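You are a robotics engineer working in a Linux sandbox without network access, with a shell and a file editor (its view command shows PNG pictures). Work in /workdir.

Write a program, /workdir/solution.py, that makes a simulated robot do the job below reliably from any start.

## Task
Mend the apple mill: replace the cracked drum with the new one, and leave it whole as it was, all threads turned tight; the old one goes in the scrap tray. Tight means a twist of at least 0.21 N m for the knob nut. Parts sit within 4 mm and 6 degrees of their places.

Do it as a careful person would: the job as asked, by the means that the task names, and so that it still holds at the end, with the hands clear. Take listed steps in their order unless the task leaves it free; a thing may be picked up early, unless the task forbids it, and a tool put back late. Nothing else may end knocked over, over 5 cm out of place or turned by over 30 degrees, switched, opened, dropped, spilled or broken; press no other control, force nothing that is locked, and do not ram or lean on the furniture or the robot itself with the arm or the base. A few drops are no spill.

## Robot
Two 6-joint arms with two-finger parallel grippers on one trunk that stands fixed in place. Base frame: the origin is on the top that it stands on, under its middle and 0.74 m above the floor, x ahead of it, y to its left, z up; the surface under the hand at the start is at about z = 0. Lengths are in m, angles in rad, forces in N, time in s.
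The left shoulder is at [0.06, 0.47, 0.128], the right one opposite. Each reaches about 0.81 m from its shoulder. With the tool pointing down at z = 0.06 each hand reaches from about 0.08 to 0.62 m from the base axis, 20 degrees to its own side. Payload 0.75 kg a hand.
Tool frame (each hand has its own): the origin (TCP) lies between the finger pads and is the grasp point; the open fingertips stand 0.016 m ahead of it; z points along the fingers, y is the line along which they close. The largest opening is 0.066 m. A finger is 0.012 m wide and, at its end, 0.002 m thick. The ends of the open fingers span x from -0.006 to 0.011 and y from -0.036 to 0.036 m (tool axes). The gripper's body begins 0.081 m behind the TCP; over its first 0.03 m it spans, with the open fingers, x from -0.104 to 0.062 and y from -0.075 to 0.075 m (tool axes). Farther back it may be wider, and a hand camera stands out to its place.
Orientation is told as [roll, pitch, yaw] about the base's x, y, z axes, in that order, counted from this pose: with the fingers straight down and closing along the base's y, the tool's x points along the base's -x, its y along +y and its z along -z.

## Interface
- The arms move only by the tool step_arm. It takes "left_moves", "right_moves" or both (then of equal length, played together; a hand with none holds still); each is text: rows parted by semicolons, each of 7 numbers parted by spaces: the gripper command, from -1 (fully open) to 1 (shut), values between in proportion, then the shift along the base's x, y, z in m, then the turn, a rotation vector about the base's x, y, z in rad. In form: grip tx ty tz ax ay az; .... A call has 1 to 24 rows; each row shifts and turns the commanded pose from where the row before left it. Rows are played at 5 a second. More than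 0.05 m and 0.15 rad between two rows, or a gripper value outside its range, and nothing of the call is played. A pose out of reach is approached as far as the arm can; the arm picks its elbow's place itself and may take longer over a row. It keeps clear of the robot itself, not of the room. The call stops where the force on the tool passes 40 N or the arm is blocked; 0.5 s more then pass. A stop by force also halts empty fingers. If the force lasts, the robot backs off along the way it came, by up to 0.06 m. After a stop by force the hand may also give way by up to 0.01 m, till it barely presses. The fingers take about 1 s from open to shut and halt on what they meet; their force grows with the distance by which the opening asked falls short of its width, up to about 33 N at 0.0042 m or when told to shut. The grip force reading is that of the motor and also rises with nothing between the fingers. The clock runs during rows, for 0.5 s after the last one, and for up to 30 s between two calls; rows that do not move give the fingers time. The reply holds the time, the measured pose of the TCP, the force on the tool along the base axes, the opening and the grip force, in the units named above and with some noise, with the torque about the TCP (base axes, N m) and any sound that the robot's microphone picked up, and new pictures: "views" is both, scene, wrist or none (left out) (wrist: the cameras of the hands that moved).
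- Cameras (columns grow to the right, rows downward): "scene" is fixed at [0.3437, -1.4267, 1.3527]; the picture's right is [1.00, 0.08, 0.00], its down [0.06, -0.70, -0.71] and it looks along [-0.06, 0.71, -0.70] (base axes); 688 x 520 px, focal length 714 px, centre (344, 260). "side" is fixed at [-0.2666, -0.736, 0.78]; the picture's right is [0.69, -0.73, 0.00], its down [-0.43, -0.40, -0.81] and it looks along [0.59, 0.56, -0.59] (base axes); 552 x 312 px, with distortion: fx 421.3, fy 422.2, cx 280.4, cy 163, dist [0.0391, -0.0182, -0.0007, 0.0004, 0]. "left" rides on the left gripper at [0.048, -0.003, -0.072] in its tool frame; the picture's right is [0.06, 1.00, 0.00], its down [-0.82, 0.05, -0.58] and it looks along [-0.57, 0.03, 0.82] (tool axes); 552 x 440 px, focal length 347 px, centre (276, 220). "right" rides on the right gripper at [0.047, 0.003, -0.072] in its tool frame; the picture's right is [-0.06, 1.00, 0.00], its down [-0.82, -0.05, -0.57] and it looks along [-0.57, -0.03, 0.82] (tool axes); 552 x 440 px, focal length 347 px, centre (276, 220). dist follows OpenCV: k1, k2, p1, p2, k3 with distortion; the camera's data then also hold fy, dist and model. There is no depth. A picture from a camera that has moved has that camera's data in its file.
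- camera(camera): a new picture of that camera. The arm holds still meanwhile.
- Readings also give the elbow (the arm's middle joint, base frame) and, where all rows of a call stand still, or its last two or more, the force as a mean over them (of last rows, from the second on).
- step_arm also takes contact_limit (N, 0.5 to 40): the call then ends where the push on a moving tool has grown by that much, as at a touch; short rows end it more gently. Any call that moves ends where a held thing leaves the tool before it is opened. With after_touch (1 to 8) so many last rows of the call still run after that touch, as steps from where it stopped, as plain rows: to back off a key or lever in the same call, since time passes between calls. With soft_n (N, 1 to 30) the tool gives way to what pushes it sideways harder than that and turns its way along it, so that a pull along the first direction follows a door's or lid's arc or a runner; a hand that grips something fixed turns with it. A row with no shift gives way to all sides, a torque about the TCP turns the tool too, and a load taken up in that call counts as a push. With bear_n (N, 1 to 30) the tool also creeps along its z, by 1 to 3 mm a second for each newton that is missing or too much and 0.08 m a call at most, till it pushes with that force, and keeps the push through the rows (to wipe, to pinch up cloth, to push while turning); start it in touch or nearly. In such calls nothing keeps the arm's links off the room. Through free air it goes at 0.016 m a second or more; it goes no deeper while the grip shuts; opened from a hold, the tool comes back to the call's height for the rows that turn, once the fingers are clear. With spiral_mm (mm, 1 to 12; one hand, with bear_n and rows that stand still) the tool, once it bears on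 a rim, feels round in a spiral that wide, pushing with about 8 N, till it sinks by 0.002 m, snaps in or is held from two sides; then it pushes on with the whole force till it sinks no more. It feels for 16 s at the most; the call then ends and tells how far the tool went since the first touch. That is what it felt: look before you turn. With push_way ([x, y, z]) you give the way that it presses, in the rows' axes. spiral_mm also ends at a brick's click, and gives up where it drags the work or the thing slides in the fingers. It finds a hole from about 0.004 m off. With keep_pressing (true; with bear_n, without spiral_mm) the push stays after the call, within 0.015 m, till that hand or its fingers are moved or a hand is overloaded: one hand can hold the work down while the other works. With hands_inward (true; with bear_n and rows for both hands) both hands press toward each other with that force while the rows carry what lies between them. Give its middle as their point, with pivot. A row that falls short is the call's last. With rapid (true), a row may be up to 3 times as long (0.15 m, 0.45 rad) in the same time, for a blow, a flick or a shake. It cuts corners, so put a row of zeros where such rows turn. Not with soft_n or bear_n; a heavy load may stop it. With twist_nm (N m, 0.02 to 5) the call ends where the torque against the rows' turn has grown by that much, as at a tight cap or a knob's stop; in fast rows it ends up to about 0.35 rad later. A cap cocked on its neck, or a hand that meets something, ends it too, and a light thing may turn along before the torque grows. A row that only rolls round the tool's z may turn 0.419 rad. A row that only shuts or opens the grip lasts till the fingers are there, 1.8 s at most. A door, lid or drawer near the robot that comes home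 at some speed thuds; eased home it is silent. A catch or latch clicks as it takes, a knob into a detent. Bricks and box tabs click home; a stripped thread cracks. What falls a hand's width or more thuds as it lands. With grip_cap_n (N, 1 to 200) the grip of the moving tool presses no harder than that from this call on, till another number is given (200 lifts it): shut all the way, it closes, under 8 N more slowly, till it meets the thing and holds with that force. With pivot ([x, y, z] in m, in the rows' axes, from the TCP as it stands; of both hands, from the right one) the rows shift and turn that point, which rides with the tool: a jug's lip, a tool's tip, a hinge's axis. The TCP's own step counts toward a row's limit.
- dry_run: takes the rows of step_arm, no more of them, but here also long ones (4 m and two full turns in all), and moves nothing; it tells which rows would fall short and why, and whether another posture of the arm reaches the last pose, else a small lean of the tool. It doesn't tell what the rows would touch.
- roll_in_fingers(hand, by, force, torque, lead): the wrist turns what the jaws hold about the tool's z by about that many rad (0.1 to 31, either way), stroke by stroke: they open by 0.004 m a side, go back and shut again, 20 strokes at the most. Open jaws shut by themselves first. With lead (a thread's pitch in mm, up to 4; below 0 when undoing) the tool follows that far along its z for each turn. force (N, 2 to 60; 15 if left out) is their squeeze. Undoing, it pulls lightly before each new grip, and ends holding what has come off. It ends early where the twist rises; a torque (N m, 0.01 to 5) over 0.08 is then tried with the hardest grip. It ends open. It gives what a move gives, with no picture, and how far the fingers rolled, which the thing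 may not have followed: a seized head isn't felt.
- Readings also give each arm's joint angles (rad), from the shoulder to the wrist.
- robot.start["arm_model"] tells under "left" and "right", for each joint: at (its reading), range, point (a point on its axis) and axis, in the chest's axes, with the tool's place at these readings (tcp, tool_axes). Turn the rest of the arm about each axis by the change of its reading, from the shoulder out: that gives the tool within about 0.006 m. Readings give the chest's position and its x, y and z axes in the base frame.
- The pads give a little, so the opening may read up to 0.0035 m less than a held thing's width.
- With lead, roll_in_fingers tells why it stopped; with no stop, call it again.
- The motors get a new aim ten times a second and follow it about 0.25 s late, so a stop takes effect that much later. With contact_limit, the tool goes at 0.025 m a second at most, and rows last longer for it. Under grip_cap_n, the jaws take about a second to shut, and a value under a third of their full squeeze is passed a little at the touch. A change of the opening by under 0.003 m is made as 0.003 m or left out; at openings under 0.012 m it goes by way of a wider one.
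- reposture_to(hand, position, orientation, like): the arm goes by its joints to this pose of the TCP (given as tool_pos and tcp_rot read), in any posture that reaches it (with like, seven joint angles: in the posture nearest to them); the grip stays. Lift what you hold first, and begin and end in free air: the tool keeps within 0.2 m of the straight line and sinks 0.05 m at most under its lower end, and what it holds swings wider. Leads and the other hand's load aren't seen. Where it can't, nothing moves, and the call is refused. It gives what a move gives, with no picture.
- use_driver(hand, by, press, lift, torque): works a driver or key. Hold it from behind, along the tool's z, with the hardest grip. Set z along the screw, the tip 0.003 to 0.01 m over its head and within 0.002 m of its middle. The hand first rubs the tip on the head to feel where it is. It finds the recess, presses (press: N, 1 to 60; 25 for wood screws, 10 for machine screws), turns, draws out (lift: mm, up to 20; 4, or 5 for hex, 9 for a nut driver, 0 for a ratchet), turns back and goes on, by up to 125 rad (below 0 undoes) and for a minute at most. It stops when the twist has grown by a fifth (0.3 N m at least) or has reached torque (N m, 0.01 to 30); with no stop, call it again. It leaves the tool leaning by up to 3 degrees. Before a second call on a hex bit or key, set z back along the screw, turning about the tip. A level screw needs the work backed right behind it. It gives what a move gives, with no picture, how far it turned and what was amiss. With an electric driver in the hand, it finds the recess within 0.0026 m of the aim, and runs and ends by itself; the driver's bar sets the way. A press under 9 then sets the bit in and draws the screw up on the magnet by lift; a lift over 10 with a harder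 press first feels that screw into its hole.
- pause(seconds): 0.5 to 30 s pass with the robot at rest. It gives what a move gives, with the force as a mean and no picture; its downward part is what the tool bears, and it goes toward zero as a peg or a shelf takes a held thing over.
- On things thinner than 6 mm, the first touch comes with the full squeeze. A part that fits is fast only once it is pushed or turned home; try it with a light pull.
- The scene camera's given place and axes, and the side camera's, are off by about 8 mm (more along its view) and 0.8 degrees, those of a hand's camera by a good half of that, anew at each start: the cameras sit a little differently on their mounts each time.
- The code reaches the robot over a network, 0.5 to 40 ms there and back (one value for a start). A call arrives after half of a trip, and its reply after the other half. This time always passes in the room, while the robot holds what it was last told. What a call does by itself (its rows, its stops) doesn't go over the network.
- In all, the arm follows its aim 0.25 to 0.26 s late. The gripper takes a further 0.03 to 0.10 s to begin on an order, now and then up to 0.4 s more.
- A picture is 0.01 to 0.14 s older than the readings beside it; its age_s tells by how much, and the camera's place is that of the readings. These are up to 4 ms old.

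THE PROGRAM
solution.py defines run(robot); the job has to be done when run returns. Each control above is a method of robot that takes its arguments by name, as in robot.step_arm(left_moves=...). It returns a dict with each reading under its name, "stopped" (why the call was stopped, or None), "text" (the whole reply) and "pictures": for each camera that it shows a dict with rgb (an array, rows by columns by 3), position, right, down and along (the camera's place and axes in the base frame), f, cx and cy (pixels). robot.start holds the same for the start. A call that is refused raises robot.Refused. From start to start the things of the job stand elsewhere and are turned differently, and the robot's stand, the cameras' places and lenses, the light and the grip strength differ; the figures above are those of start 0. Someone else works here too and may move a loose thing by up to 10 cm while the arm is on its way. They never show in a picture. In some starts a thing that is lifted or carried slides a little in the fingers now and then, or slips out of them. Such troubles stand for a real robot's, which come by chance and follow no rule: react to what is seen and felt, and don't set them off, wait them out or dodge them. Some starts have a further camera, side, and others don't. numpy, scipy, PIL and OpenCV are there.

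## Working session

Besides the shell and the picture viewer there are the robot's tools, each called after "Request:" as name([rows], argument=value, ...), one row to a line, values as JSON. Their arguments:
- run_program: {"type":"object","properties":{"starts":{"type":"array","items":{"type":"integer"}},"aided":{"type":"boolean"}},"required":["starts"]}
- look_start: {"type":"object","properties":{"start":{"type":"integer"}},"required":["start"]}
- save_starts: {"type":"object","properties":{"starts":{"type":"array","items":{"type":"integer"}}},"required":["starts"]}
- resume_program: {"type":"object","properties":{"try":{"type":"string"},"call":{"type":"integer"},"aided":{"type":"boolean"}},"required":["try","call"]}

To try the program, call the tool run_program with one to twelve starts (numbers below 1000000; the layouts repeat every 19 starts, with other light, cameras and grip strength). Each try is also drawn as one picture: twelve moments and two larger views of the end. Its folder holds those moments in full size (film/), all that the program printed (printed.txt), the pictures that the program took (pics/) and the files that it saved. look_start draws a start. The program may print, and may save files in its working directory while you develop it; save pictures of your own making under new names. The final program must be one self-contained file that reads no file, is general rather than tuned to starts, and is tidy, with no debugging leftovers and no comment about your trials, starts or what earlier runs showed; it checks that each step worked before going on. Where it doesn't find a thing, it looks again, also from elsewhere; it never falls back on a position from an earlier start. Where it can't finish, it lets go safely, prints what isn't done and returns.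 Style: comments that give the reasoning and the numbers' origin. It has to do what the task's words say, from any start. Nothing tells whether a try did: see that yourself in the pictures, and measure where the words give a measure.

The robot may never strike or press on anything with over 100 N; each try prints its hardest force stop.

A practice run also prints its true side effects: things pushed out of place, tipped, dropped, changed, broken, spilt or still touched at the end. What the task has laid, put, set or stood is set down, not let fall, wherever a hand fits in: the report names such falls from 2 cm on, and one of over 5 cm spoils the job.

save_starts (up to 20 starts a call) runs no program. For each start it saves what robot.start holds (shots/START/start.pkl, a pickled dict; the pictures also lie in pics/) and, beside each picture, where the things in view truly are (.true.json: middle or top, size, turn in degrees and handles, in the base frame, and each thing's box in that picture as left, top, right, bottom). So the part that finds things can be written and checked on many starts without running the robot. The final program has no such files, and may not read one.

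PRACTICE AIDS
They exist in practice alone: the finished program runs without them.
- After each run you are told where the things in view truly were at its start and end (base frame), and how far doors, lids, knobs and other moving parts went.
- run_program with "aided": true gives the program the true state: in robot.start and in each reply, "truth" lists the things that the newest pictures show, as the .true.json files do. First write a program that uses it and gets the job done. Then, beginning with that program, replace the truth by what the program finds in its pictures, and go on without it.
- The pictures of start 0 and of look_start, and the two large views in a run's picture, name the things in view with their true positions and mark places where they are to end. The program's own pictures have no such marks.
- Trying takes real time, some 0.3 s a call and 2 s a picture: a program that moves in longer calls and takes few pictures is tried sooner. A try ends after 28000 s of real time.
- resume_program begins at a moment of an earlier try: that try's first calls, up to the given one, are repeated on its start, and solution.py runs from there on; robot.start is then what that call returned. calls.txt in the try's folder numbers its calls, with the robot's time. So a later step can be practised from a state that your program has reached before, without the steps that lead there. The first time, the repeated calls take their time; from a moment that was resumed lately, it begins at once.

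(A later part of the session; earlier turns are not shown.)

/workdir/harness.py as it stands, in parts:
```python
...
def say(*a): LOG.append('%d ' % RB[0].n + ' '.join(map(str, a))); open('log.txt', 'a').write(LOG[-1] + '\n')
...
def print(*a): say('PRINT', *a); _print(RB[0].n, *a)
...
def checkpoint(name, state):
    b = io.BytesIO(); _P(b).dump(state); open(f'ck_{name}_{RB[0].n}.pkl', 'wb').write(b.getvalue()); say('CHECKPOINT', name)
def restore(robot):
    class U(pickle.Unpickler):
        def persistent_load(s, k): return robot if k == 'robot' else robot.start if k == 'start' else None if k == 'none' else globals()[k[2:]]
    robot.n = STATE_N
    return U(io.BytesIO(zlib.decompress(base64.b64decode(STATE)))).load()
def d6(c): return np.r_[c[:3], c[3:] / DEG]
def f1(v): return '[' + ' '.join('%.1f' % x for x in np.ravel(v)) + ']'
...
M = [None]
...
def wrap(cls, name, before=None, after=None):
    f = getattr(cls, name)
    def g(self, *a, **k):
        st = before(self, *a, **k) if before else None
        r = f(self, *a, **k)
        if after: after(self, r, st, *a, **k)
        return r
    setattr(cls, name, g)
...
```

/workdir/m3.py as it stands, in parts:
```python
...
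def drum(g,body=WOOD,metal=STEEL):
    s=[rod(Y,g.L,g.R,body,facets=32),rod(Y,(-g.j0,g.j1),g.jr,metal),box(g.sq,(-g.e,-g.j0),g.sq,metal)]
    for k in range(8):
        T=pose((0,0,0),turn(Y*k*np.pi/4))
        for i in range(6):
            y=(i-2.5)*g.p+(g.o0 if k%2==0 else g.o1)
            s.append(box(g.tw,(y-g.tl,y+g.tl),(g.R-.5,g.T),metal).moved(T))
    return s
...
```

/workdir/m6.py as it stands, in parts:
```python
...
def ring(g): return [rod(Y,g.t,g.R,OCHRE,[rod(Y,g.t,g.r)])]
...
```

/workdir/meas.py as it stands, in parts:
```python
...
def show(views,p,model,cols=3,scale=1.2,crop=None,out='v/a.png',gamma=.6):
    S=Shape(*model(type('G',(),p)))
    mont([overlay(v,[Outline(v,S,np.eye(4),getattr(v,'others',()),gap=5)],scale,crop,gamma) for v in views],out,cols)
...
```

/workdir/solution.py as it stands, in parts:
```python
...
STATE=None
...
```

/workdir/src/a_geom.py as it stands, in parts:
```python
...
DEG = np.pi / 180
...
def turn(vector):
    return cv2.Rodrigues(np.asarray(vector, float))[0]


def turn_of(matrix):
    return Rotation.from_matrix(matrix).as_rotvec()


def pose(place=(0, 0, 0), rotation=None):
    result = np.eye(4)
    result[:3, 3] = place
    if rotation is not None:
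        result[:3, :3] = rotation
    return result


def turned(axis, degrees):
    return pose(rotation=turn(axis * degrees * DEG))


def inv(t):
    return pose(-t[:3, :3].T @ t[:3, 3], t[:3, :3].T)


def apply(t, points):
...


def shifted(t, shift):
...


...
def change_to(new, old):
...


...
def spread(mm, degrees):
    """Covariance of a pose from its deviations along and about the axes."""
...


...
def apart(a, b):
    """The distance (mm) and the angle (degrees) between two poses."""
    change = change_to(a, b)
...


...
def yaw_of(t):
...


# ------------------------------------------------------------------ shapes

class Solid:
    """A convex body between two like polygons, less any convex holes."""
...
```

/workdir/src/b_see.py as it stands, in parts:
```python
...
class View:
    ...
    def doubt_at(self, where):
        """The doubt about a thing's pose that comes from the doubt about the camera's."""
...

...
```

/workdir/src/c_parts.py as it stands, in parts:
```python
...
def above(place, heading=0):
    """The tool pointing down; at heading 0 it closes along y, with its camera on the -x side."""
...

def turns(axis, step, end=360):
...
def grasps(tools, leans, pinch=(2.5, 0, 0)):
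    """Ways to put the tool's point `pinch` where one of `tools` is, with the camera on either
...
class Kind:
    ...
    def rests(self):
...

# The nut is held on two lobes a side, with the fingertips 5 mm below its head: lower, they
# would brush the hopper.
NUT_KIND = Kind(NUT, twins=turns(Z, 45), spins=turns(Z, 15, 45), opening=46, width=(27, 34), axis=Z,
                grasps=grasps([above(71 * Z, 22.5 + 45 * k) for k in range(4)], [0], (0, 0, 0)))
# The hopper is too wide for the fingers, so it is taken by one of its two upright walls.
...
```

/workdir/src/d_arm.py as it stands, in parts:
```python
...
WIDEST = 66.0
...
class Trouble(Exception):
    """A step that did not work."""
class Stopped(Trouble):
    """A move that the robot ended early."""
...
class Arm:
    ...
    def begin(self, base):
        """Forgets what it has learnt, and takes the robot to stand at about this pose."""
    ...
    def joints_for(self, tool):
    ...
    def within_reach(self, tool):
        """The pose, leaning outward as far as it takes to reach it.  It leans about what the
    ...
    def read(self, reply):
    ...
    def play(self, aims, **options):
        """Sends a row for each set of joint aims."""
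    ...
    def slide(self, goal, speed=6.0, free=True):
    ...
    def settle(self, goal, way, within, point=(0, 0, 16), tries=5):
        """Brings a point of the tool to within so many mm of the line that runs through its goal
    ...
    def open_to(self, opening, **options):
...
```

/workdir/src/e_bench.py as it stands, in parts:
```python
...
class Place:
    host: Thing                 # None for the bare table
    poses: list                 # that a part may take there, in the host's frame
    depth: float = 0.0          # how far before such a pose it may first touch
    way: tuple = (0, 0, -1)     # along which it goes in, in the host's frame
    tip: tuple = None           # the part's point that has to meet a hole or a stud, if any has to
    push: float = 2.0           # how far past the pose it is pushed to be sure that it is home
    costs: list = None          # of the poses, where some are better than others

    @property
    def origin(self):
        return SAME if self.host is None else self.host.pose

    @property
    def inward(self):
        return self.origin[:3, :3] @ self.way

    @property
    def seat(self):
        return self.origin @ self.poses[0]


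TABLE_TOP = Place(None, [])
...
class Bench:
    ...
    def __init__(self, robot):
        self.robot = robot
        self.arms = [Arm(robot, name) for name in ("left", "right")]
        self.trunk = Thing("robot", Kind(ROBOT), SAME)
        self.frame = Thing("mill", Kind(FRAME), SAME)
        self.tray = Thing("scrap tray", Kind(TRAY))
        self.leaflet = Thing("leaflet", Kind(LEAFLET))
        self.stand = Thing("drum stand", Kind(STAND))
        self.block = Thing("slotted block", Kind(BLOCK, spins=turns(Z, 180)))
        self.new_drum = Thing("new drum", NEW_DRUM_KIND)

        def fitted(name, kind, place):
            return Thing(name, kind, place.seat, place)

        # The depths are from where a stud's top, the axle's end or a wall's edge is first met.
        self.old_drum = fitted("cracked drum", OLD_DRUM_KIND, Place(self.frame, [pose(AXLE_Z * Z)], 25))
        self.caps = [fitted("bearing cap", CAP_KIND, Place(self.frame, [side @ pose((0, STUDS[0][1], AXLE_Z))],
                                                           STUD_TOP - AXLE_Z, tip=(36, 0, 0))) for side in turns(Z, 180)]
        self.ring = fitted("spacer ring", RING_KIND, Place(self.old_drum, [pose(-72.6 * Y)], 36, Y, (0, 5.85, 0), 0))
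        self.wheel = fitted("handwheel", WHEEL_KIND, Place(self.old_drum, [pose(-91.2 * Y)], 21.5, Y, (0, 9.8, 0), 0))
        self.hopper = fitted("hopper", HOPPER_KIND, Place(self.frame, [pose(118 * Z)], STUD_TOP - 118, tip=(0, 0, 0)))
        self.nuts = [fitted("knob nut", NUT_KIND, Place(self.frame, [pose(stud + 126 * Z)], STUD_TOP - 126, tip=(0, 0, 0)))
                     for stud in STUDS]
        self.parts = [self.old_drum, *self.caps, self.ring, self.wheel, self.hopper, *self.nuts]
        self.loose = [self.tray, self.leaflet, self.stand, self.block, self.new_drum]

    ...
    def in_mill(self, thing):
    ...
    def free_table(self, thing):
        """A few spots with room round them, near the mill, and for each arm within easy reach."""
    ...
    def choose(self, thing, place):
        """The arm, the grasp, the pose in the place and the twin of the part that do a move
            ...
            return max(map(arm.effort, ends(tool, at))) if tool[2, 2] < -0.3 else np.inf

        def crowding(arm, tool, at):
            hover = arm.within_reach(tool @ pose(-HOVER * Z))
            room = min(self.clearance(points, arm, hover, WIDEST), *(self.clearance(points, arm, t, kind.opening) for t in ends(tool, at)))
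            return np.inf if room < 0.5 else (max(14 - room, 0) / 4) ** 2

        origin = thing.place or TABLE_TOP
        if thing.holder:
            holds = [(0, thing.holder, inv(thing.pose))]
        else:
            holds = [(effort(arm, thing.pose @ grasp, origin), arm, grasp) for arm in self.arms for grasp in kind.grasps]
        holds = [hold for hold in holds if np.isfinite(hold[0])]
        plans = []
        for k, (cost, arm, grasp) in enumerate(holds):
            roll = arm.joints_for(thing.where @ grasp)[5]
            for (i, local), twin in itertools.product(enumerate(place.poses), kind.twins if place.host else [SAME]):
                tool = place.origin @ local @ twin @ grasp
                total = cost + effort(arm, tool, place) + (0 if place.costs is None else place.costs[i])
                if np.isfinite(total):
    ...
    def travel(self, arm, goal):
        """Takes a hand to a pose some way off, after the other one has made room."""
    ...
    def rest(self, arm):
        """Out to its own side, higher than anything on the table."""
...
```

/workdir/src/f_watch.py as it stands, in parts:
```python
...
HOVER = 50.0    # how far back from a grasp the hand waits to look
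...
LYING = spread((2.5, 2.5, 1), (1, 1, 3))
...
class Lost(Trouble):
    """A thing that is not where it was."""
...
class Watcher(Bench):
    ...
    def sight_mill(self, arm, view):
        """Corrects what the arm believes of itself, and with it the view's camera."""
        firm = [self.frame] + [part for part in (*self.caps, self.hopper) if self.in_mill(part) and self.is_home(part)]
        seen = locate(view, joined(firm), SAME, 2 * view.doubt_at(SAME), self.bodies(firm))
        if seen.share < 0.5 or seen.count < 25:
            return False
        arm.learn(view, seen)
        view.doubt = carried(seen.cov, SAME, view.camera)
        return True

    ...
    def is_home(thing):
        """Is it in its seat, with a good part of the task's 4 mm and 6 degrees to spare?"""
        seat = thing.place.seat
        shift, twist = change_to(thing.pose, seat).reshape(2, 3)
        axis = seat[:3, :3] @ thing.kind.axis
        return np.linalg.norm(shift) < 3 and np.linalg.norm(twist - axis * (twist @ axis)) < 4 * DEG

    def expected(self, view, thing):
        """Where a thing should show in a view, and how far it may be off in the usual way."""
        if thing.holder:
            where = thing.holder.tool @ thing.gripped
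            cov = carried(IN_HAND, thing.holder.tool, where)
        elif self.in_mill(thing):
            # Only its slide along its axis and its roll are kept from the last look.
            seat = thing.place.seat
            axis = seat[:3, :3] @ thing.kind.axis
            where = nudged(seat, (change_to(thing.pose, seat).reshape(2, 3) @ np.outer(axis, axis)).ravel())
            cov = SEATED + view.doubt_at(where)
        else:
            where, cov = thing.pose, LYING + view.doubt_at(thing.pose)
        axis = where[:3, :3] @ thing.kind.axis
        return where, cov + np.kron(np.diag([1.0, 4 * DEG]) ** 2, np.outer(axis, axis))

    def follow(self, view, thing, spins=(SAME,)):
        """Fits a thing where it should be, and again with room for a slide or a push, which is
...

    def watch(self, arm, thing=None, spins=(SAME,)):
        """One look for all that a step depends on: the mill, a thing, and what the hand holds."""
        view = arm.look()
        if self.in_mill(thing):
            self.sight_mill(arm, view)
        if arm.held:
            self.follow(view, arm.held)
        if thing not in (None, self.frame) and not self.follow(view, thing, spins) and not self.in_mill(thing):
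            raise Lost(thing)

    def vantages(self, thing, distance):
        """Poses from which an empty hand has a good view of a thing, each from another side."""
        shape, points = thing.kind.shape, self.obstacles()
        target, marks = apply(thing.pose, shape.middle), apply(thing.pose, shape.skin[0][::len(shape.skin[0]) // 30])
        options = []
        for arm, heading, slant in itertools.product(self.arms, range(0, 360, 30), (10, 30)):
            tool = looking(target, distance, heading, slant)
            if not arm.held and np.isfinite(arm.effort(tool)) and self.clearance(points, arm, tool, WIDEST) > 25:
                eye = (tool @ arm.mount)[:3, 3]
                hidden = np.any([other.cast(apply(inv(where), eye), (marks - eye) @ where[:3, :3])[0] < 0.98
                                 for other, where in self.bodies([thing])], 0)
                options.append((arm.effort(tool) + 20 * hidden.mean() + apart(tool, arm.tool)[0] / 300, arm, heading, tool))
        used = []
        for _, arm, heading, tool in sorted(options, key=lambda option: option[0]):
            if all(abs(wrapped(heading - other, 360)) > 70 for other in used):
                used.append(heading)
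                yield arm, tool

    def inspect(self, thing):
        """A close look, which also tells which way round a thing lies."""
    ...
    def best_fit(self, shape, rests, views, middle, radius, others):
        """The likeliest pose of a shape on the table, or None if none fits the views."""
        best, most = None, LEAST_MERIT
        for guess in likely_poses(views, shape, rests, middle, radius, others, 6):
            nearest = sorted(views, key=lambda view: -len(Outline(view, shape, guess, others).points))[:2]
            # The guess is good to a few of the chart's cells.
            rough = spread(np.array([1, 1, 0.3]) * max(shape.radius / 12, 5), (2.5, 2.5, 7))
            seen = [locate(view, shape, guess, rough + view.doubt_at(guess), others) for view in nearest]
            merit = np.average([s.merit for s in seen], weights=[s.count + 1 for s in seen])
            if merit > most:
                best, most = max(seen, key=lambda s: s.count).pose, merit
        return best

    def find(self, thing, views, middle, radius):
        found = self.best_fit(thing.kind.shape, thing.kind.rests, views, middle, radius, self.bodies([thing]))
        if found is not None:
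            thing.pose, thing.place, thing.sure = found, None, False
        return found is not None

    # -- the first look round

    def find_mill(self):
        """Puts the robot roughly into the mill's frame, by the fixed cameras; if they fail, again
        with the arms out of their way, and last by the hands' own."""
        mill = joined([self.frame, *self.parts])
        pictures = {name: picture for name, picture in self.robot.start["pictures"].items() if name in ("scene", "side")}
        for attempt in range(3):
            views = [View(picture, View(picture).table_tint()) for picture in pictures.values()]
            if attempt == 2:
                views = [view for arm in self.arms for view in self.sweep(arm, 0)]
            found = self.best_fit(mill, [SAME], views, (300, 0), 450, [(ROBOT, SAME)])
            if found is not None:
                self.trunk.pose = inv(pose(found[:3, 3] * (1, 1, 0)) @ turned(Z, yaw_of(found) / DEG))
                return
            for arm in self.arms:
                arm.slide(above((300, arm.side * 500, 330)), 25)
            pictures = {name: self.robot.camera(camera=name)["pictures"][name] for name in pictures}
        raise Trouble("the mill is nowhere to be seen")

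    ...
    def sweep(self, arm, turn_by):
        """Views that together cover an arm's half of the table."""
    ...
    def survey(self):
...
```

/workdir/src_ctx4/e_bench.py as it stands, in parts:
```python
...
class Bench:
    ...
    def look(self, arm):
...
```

```bash
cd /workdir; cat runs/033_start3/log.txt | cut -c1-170
```

```text
0   find None [244.1 32.6 -15.8 -0.7 -0.0 -0.1] 0.69 0.53 0.13 0.20 0.55 0.47 0.15 0.20 0.16 0.20 0.11 0.16
5   went l [-0.2 111.2 356.2 180.0 5.0 90.1] miss [-0.5 -0.1 1.2 -0.2 0.2 0.2]
6   mill l ok 0.70/324 jump [-8.3 -5.3 -2.4 0.9 1.1 -0.2]
9   went l [-96.1 95.8 345.4 180.0 10.0 135.1] miss [0.6 -0.8 -0.1 -0.1 -0.1 -0.1]
10   mill l ok 0.75/364 jump [2.2 -0.1 -0.0 -0.1 -0.3 -0.1]
13   went l [87.0 104.1 345.4 180.0 10.0 50.1] miss [1.3 -0.8 -2.5 -0.1 0.2 0.1]
14   mill l ok 0.74/366 jump [-0.9 0.8 0.7 0.2 -0.1 0.1]
17   went l [49.8 227.5 344.7 180.0 10.0 -179.9] miss [0.5 0.0 -1.6 0.1 -0.1 0.1]
21   went l [-25.0 227.4 378.4 -178.5 -3.7 180.0] miss [-1.4 -0.8 0.9 -0.2 -0.1 -0.1]
26   went l [-9.0 239.9 358.7 180.0 5.0 30.1] miss [-0.3 0.2 0.2 -0.2 -0.0 0.0]
31   went l [55.1 467.5 330.0 180.0 0.0 -179.9] miss [-0.0 0.4 -0.4 -0.2 -0.1 -0.0]
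35   went r [0.2 -111.2 356.2 -179.1 6.8 -89.8] miss [1.2 0.3 -2.3 -0.2 0.1 -0.2]
36   mill r ok 0.74/280 jump [-12.4 -2.8 0.2 1.4 -0.8 1.3]
39   went r [-95.8 -96.1 345.4 180.0 10.0 -134.9] miss [-1.4 0.4 0.9 0.3 0.4 0.1]
40   mill r ok 0.82/356 jump [-0.1 1.7 1.0 0.0 0.1 0.0]
43   went r [87.4 -103.8 345.4 -164.1 13.6 -46.6] miss [1.7 -1.5 2.0 0.3 -0.8 -0.4]
44   mill r ok 0.81/324 jump [-1.0 0.1 -0.2 -0.0 0.1 -0.2]
47   went r [50.7 -292.5 344.7 180.0 10.0 -179.9] miss [1.5 -0.2 0.5 -0.0 -0.2 0.0]
51   went r [-24.1 -292.6 378.4 176.9 -2.4 -179.7] miss [-0.9 -0.6 1.2 -0.1 -0.0 -0.0]
56   went r [-8.1 -305.1 358.7 180.0 5.0 -29.9] miss [1.3 0.4 -0.5 -0.1 -0.1 0.2]
57   find TRAY [174.2 261.9 -10.0 1.0 3.3 0.3] 0.54 0.66 0.54 0.66 0.07 0.09 0.09 0.09 0.07 0.09 0.07 0.09
57   find LEAFLET [250.5 -295.0 0.2 -2.0 0.1 -106.5] 0.29 0.30 0.56 0.61 0.41 0.51 0.15 0.26 0.18 0.15 0.27 0.29
57   find STAND [11.1 249.2 1.1 -0.6 -0.1 179.7] 0.48 0.49 0.74 0.83 0.74 0.82 0.48 0.41 0.12 0.21 0.14 0.21
57   find BLOCK [-25.9 -260.6 -2.7 0.9 0.2 0.0] 0.48 0.39 0.74 0.70 0.24 0.35 0.13 0.13 0.12 0.15 0.33 0.39
57   find NEW_DRUM [-168.9 108.1 24.1 -0.2 -0.4 157.5] 0.56 0.53 0.66 0.78 0.24 0.17 0.26 0.23 0.16 0.17 0.18 0.20
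57 PRINT scrap tray [-0.1 1.7 -10.5] 0
57 PRINT leaflet [-1.5 1.0 -132.8] 90
57 PRINT drum stand [-3.9 -1.0 1.1] -0
57 PRINT slotted block [-0.8 1.3 -2.7] 0
57 PRINT new drum [-0.4 -1.0 0.1] 1
57 PRINT trunk [-1.1 0.3 0.0] -0.4 t 104.1 cpu 23
57 CHECKPOINT survey
```

```bash
cd /workdir; python3 - <<'E'
p='src/a_geom.py'; s=open(p).read()
s=s.replace('''

# ------------------------------------------------------------------ shapes''','''

def flattened(t):
    """The nearest pose that stands level on the table."""
    return pose(t[:3, 3] * (1, 1, 0), turn(Z * yaw_of(t)))


# ------------------------------------------------------------------ shapes''')
open(p,'w').write(s)
p='src/c_parts.py'; s=open(p).read()
s=s.replace("twins=turns(Z, 45), spins=turns(Z, 15, 45), ","twins=turns(Z, 45), ")
s=s.replace("[above(71 * Z, 22.5","[above(NUT_GRIP * Z, 22.5").replace("NUT_KIND = ","NUT_GRIP = 72.0\nNUT_KIND = ").replace("5 mm below its head","4 mm below its head")
open(p,'w').write(s)
p='src/e_bench.py'; s=open(p).read()
s=s.replace("    costs: list = None ","    turning: bool = True        # has the part to turn as the host turns?\n    costs: list = None ")
s=s.replace("36, Y, (0, 5.85, 0), 0))","36, Y, (0, 5.85, 0), 0, False))")
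open(p,'w').write(s)
p='src/f_watch.py'; s=open(p).read()
s=s.replace("inv(pose(found[:3, 3] * (1, 1, 0)) @ turned(Z, yaw_of(found) / DEG))","inv(flattened(found))")
s=s.replace("""            where, cov = thing.pose, LYING + view.doubt_at(thing.pose)""","""            # A part may lie across something; tray and block stand on the table itself.
            where = thing.pose if thing.kind.grasps else flattened(thing.pose)
            cov = LYING + view.doubt_at(where)""")
s=s.replace("thing.pose, thing.place, thing.sure = found, None, False","thing.pose, thing.place, thing.sure = found if thing.kind.grasps else flattened(found), None, False")
s=s.replace("rough = spread(np.array([1, 1, 0.3]) * max(shape.radius / 12, 5), (2.5, 2.5, 7))","rough = spread([max(shape.radius / 12, 5)] * 2 + [2.5], (2.5, 2.5, 7))")
s=s.replace("if self.in_mill(part) and self.is_home(part)]","if self.in_mill(part) and self.is_home(part)]")
s=s.replace("""        seat = thing.place.seat
        shift, twist""","""        if thing.holder:
            return False
        seat = thing.place.seat
        shift, twist""")
a=s.index("    def watch("); b=s.index("    def vantages(")
s=s[:a]+'''    def watch(self, arm, *things):
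        """One look for all that a step depends on: the mill, some things, and what the hand holds.
        What sits in the mill may be too hidden to be seen; a loose thing has to show."""
        view = arm.look()
        if any(map(self.in_mill, things)):
            self.sight_mill(arm, view)
        if arm.held:
            self.follow(view, arm.held)
        unseen = [thing for thing in things if thing not in (None, self.frame) and not self.follow(view, thing)]
        for thing in unseen:
            if not self.in_mill(thing):
                raise Lost(thing)
        return not unseen

'''+s[b:]
s=s.replace('''    # -- the first look round
''','''    def search(self, thing):
        """Looks for a thing that was moved or has fallen: round its last place first, from side
        after side, and then all over the table."""
        middle, views = thing.pose[:3, 3] * (1, 1, 0), []
        thing.pose, thing.place = pose(middle) @ thing.kind.rests[0], None
        for arm, tool in self.vantages(thing, 380):
            arm.open_to(WIDEST)
            self.travel(arm, tool)
            views.append(arm.look())
            if len(views) > 1 and self.find(thing, views, middle, 190):
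                return
        views += [view for arm in self.arms if not arm.held for turn_by in (0, 50) for view in self.sweep(arm, turn_by)]
        if not self.find(thing, views, apply(self.trunk.pose, 300 * X), 500):
            raise Trouble(f"the {thing.name} is nowhere to be seen")

    # -- the first look round
''')
open(p,'w').write(s)
E
cat > src/g_work.py <<'E'


# ------------------------------------------------------------------ handling

PITCH = 1.25          # of the studs' thread, by how far a nut rises in a turn
THREAD = 8.0          # how far a nut rises before it is free
STROKE = 2.75         # the wrist rolls so far to either side: seven of the head's eight lobes in all
# The task asks for 0.21 N m.  The reading holds up to 0.1 N m of the wrist's own friction, and the
# lobes begin to slip in the fingers from about 0.4 N m on.
TIGHT = 0.42
# Where a part is tried next if it does not go in: the same spot once more, then round about it.
FEELING = [(0, 0)] * 2 + [(size * np.cos(angle), size * np.sin(angle)) for size in (1.0, 1.9)
                          for angle in np.array([0, 180, 90, 270, 45, 225, 135, 315]) * DEG]


class Mechanic(Watcher):
    """Takes parts out of their places and puts them into others."""

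    # -- taking

    def pick(self, thing, arm, grasp):
        origin = thing.place or TABLE_TOP
        arm.open_to(WIDEST)
        self.travel(arm, arm.within_reach(thing.pose @ grasp @ pose(-HOVER * Z)))
        self.watch(arm, thing)
        arm.open_to(thing.kind.opening)
        arm.slide(arm.within_reach(thing.pose @ grasp @ pose(-16 * Z)), 7)
        self.watch(arm, thing)
        if thing in self.nuts and thing.place:
            self.unscrew(arm, thing)
        else:
            tool = thing.pose @ grasp
            arm.slide(tool, 4)
            arm.settle(tool, tool[:3, 2], 0.7)
            # The pads centre the part between them; the rest of the hand's miss stays.
            miss = (inv(arm.tool) @ tool)[:3, 3] * (1, 0, 1)
            self.close_on(arm, thing)
            self.hold(arm, thing, pose(miss) @ inv(grasp))
        self.withdraw(arm, origin)

    @staticmethod
    def close_on(arm, thing, force=200):
        arm.open_to(0, grip_cap_n=force)
        if not thing.kind.width[0] < arm.opening < thing.kind.width[1]:
            found = arm.opening
            arm.open_to(thing.kind.opening)
            raise Trouble(f"the fingers closed to {found:.0f} mm, which is not the {thing.name}'s width")

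    @staticmethod
    def hold(arm, thing, gripped):
        arm.held, thing.holder, thing.pose, thing.gripped = thing, arm, gripped, gripped

    @staticmethod
    def withdraw(arm, place):
        """Draws the held part straight out of a place, or lifts it off the table."""
        thing = arm.held
        left = 20 if place.host is None else place.depth + 6 + (thing.where - place.seat)[:3, 3] @ place.inward
        goal = arm.within_reach(shifted(arm.tool, -max(left, 0) * place.inward))
        arm.slide(goal, 4, free=False)
        if (arm.tool - goal)[:3, 3] @ place.inward > 7:
            raise Stopped(f"the {thing.name} does not come free")
        thing.place = None

    # -- putting

    def put(self, thing, place):
        arm, _, local, twin = self.choose(thing, place)
        thing.pose, thing.gripped = thing.pose @ inv(twin), thing.gripped @ inv(twin)
        first = place.origin @ local

        def goal(back=0.0, aside=0.0):
            where = place.origin @ local
            return pose(where[:3, 3] + aside - back * place.inward, (where if place.turning else first)[:3, :3])

        self.travel(arm, arm.within_reach(goal(place.depth + 25) @ inv(thing.pose)))
        self.watch(arm, place.host)
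        if thing in self.nuts and place.host:
            self.start_thread(arm, place, goal)
            self.screw(arm, thing)
        else:
            (self.set_down if place.tip is None else self.insert)(arm, place, goal)
            if thing is self.wheel and self.in_mill(place.host):
                self.turn_upright(arm, place.host)
            # Easing the push first keeps the hand from springing at the part as it opens.
            arm.follow([arm.q], 2, free=False)
            self.let_go(arm)
        self.back_off(arm)
        self.check(arm, thing, place, goal)

    def line_up(self, arm, place, goal, back, aside):
        """Holds the part's tip before its seat until a look finds it there."""
        thing = arm.held
        for _ in range(3):
            tool = goal(back, aside) @ inv(thing.pose)
            if apart(tool, arm.tool)[0] > 5:
                arm.slide(tool, 4)
            arm.settle(tool, place.inward, 0.35, apply(thing.pose, place.tip or (0, 0, 0)))
            self.watch(arm, place.host)
            miss = apply(thing.where - goal(back, aside), place.tip or (0, 0, 0))
            if np.linalg.norm(np.cross(miss, place.inward)) < (0.5 if place.tip else 1.0) and apart(thing.where, goal())[1] < 1.5:
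                return

    def set_down(self, arm, place, goal):
        """Lowers the held part until the hand stays behind its aim."""
        thing = arm.held
        if place.host:
            self.line_up(arm, place, goal, place.depth + 4, 0)
            thing.place = place
        arm.slide(goal(10) @ inv(thing.pose), 4)
        for back in (4, 0, -4, -8, -12):
            tool = goal(back) @ inv(thing.pose)
            arm.slide(tool, 2, free=False)
            if (tool - arm.tool)[:3, 3] @ place.inward > 3:
                return
        raise Trouble(f"nothing bears the {thing.name}")

    def insert(self, arm, place, goal):
        """Pushes the held part home in short steps with a look after each: a part that catches
        gives way in the fingers long before the soft arm feels it."""
        thing, level = arm.held, place.depth
        for aside in FEELING @ np.linalg.svd([place.inward])[2][1:]:
            if level > place.depth - 3:
                self.line_up(arm, place, goal, place.depth + 4, aside)
            else:
                arm.slide(goal(level + 4, aside) @ inv(thing.pose), 2, free=False)
            thing.place = place
            for back in (*np.arange(level - 6, 3, -9), -place.push):
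                arm.slide(goal(back, aside) @ inv(thing.pose), 2, free=False)
                self.watch(arm, place.host)
                level = apply(goal() - thing.where, place.tip) @ place.inward
                if level > max(back + 3.5, 2.2):
                    break
            else:
                return
            level = min(level, place.depth)
        raise Trouble(f"the {thing.name} does not go in")

    def turn_upright(self, arm, drum):
        """The wheel went on as the square happened to stand; this brings its handle down."""
        wheel = arm.held
        roll = turn_of(wheel.where[:3, :3]) @ Y
        if abs(roll) > 2 * DEG:
            centre = wheel.where[:3, 3]
            arm.follow([arm.joints_for(pose(centre, turn(-Y * roll * share)) @ shifted(arm.tool, -centre))
                        for share in np.linspace(0.2, 1, 5)], 4, free=False)
            drum.pose = drum.pose @ pose(rotation=turn(-Y * roll))

    @staticmethod
    def let_go(arm):
        thing = arm.held
        thing.pose, thing.holder, arm.held = thing.where, None, None
        arm.open_to(thing.kind.opening)

    @staticmethod
    def back_off(arm):
        arm.slide(arm.within_reach(arm.tool @ pose(-HOVER * Z)), 7)
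        arm.open_to(WIDEST)

    def check(self, arm, thing, place, goal):
        """Sees that a part has stayed where it was put."""
        if not self.watch(arm, place.host, thing):
            self.inspect(thing)
        if self.in_mill(thing) and not self.is_home(thing):
            self.inspect(thing)
            if not self.is_home(thing):
                raise Trouble(f"the {thing.name} is not home")

    # -- the knob nuts

    @staticmethod
    def roll(arm, angle, lead=0.0, step=0.39, **options):
        """Rolls the wrist, clockwise from above, and goes down by `lead` mm a turn."""
        change = arm.joints_for(shifted(arm.tool, -lead * angle / (2 * np.pi) * Z)) - arm.joints_for(arm.tool)
        change[5] = -arm.side * angle
        arm.play([arm.aim + change * share for share in np.linspace(0, 1, 1 + int(np.ceil(abs(angle) / step)))[1:]], **options)

    def grip_nut(self, arm, nut, rise, roll, force=200):
        """Winds the open fingers back to `roll` and shuts them on a nut that stands `rise` above its seat.
        The height is reckoned and not taken from the hand, which would creep down on the hopper."""
        self.roll(arm, roll + arm.side * arm.aim[5])
        tool = above(nut.place.seat[:3, 3] + (rise + NUT_GRIP) * Z)
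        tool = tool @ turned(Z, (roll + arm.side * arm.joints_for(tool)[5]) / DEG)
        if apart(tool, arm.tool)[0] > 6:
            arm.slide(tool, 4)
        arm.settle(tool, -Z, 1.2, tries=3)
        self.close_on(arm, nut, force)

    @staticmethod
    def comes_off(arm):
        """A light pull: 6 mm of aim are about 20 N.  The hand goes back if the nut holds."""
        aim, height = arm.aim, arm.tool[2, 3]
        arm.slide(shifted(arm.tool, 6 * Z), 4, free=False)
        if arm.tool[2, 3] - height > 3:
            return True
        arm.play([aim])
        return False

    def unscrew(self, arm, nut):
        rise = float(np.clip((nut.pose - nut.place.seat)[2, 3], 0, THREAD))
        for _ in range(14):
            self.grip_nut(arm, nut, rise, STROKE)
            self.roll(arm, -2 * STROKE, PITCH)
            rise = min(rise + PITCH * STROKE / np.pi, THREAD)
            if self.comes_off(arm):
                return self.hold(arm, nut, inv(NUT_KIND.grasps[0]))
            arm.open_to(42)
        raise Trouble("a knob nut does not come off")

    def start_thread(self, arm, place, goal):
        """Sets the held nut on its stud and turns it until it holds against a pull."""
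        nut = arm.held
        self.roll(arm, -STROKE + arm.side * arm.aim[5])
        for aside in FEELING[:10] @ np.eye(3)[:2]:
            yaw = turned(Z, yaw_of(nut.where) / DEG)
            self.line_up(arm, place, lambda *where: goal(*where) @ yaw, place.depth + 2, aside)
            nut.place = place
            arm.slide(goal(THREAD - 2.5, aside) @ yaw @ inv(nut.pose), 2, free=False)
            self.roll(arm, 2 * STROKE, PITCH)
            if not self.comes_off(arm):
                return self.let_go(arm)
            self.roll(arm, -2 * STROKE)
        raise Trouble("a knob nut does not take the thread")

    def screw(self, arm, nut):
        """Runs a nut down with a light grip until it bears, then tightens it with the full one."""
        rise = THREAD - PITCH * STROKE / np.pi
        for _ in range(12):
            self.grip_nut(arm, nut, rise, -STROKE, 15)
            try:
                self.roll(arm, 2 * STROKE, PITCH, 0.39 if rise > 2.5 else 0.23, twist_nm=0.15)
            except Stopped:
                arm.open_to(42)
                if self.tighten(arm, nut, rise):
                    nut.pose = nut.place.seat
                    return
            arm.open_to(42)
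            rise = max(rise - PITCH * STROKE / np.pi, 0)
        raise Trouble("a knob nut does not come tight")

    def tighten(self, arm, nut, rise):
        """The wrist's motor gives 9 N m for each rad that it is kept from its aim, so steps of
        0.012 rad raise the twist by 0.1 N m at most."""
        self.grip_nut(arm, nut, rise, 0)
        for _ in range(60):
            self.roll(arm, 0.012 if arm.torque[2] > 0.12 else 0.03)
            if arm.torque[2] > TIGHT:
                self.roll(arm, -0.03)
                arm.open_to(42)
                return True
        return False

    # -- whole moves

    def bring(self, thing, place=None):
        """Gets a part from wherever it is to a place, or to a free spot on the table."""
        for attempt in range(6):
            try:
                for unsure in (thing, place and place.host):
                    if unsure and not unsure.sure:
                        self.inspect(unsure)
                target = place or self.free_table(thing)
                if thing.holder is None:
                    self.pick(thing, *self.choose(thing, target)[:2])
                return self.put(thing, target)
            except Trouble as trouble:
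                print(f"Trying again: {trouble}.")
                self.recover(trouble)
        raise Trouble(f"the {thing.name} could not be put in its place")

    def recover(self, trouble):
        """Gets the hands into a state from which a move can be begun again."""
        for arm in self.arms:
            thing = arm.held
            if thing and arm.opening < 0.6 * thing.kind.width[0]:
                self.let_go(arm)
                self.back_off(arm)
                self.search(thing)
            elif thing and thing.place:
                self.withdraw(arm, thing.place)
        if isinstance(trouble, Lost):
            self.search(trouble.thing)

    def steps(self):
        """The job in the leaflet's order backwards, and then forwards with the new drum."""
        seats = {part: part.place for part in self.parts}
        # The block has a slot for the wheel and a pocket for the ring, which keep both upright.
        slot = Place(self.block, [side @ turned(Y, roll) for side in (pose((0, -27.55, 54.7)),) for roll in range(-45, 46, 15)],
                     14, tip=(0, 0, -50))
        pocket = Place(self.block, [pose((0, 19.75, 27.5))], 4)
        tray = Place(self.tray, [pose((0, 0, 27.5)) @ side @ pose(17 * Y) @ roll for side in turns(Z, 180) for roll in turns(Y, 15, 90)], 21)
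        for part in (*self.nuts, self.hopper):
            yield f"take off the {part.name}", part, None
        yield "take off the handwheel", self.wheel, slot
        yield "take off the spacer ring", self.ring, pocket
        for cap in self.caps:
            yield "take off a bearing cap", cap, None
        yield "lay the cracked drum in the scrap tray", self.old_drum, tray
        yield "lay in the new drum", self.new_drum, seats[self.old_drum]
        seats[self.ring].host = seats[self.wheel].host = self.new_drum
        for part in (*self.caps, self.ring, self.wheel, self.hopper, *self.nuts):
            yield f"put back the {part.name}", part, seats[part]
E
cat > exp15.py <<'E'
wrap(Mechanic,'close_on',after=lambda arm,r,st,thing,*a:say('  closed %.1f'%arm.opening,'F %.0f'%arm.squeeze)); Mechanic.close_on=staticmethod(Mechanic.close_on)
wrap(Arm,'slide',after=lambda arm,r,st,goal,speed=6,free=True:None if free else say('  push miss',f1(d6(change_to(arm.tool,goal))),'F',f1(arm.force)))
wrap(Mechanic,'roll',after=lambda arm,r,st,angle,*a,**k:say('  roll %.3f'%angle,'tq %.2f lag %.3f z %.1f open %.1f'%(arm.torque[2],arm.aim[5]-arm.q[5],arm.tool[2,3],arm.opening),f1(arm.force)) if arm.grip>0 else None); Mechanic.roll=staticmethod(Mechanic.roll)
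def run(robot):
    robot=begin(robot); t0=time.process_time()
    if STATE: b,M[0],k0,steps=restore(robot)
    else: b=Mechanic(robot); b.survey(); k0=0; steps=None
    if steps is None:
        hosts=[b.ring.place,b.wheel.place]; steps=list(b.steps())
        for h in hosts: h.host=b.old_drum
    try:
        for k,(name,part,place) in enumerate(steps):
            if k<k0: continue
            if k==9:
                for n,p,pl in steps[9:]:
                    if pl.host is b.old_drum: pl.host=b.new_drum
            checkpoint('s%02d'%k,(b,M[0],k,steps)); say('STEP',k,name,'t',robot.t); n0=robot.n
            b.bring(part,place)
            if k>=STOP: break
        for a in b.arms: b.rest(a)
        print('DONE t',robot.t,'cpu %.0f'%(time.process_time()-t0))
    except Exception as e: print('FAILED step',k,name,traceback.format_exc()[-600:])
STOP=4
E
./mk.sh exp15.py
```

```text
(no output)
```

Request:
run_program(starts=[0], aided=true)

```text
start 0: the program ran to its end; ended at 540 s after 304 calls; force stops 0; side effects: none; picture: runs/034_start0/film.png
truly, at the start (base frame, m): new drum middle [0.398, -0.022, 0.024], turned 27.0 degrees; spacer ring middle [0.255, -0.132, 0.089], turned 90.0 degrees; handwheel middle [0.255, -0.164, 0.09], turned 90.0 degrees; bearing cap middle [0.255, -0.002, 0.104], turned -90.0 degrees; bearing cap middle [0.255, -0.118, 0.104], turned -90.0 degrees; wooden hopper middle [0.255, -0.06, 0.146], turned -90.0 degrees; knob nut middle [0.291, -0.002, 0.166], turned -90.0 degrees; knob nut middle [0.219, -0.118, 0.166], turned -90.0 degrees; cracked drum middle [0.255, -0.077, 0.09], turned -90.0 degrees; scrap tray inside top [0.43, 0.2, 0.004], turned -90.0 degrees; drum stand middle [0.27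, 0.19, 0.018], turned -90.0 degrees; scrap tray middle [0.43, 0.2, 0.013], turned -90.0 degrees; slotted block middle [0.23, -0.322, 0.009], turned -90.0 degrees
truly, at the end (base frame, m): new drum middle [0.398, -0.022, 0.024], turned 27.0 degrees; handwheel middle [0.229, -0.363, 0.054], turned 2.0 degrees; bearing cap middle [0.255, -0.002, 0.104], turned -90.0 degrees; bearing cap middle [0.255, -0.118, 0.104], turned -90.0 degrees; wooden hopper middle [0.554, -0.105, 0.028], turned -90.0 degrees; knob nut middle [0.09, -0.103, 0.04], turned -47.0 degrees; knob nut middle [0.119, -0.21, 0.04], turned -89.0 degrees; cracked drum middle [0.255, -0.077, 0.09], turned -90.0 degrees; scrap tray inside top [0.43, 0.2, 0.004], turned -90.0 degrees; leaflet middle [0.498, -0.461, 0.133], turned -101.0 degrees; slotted block middle [0.229, -0.322, 0.009], turned -90.0 degrees
304 DONE t 539.8 cpu 52
```

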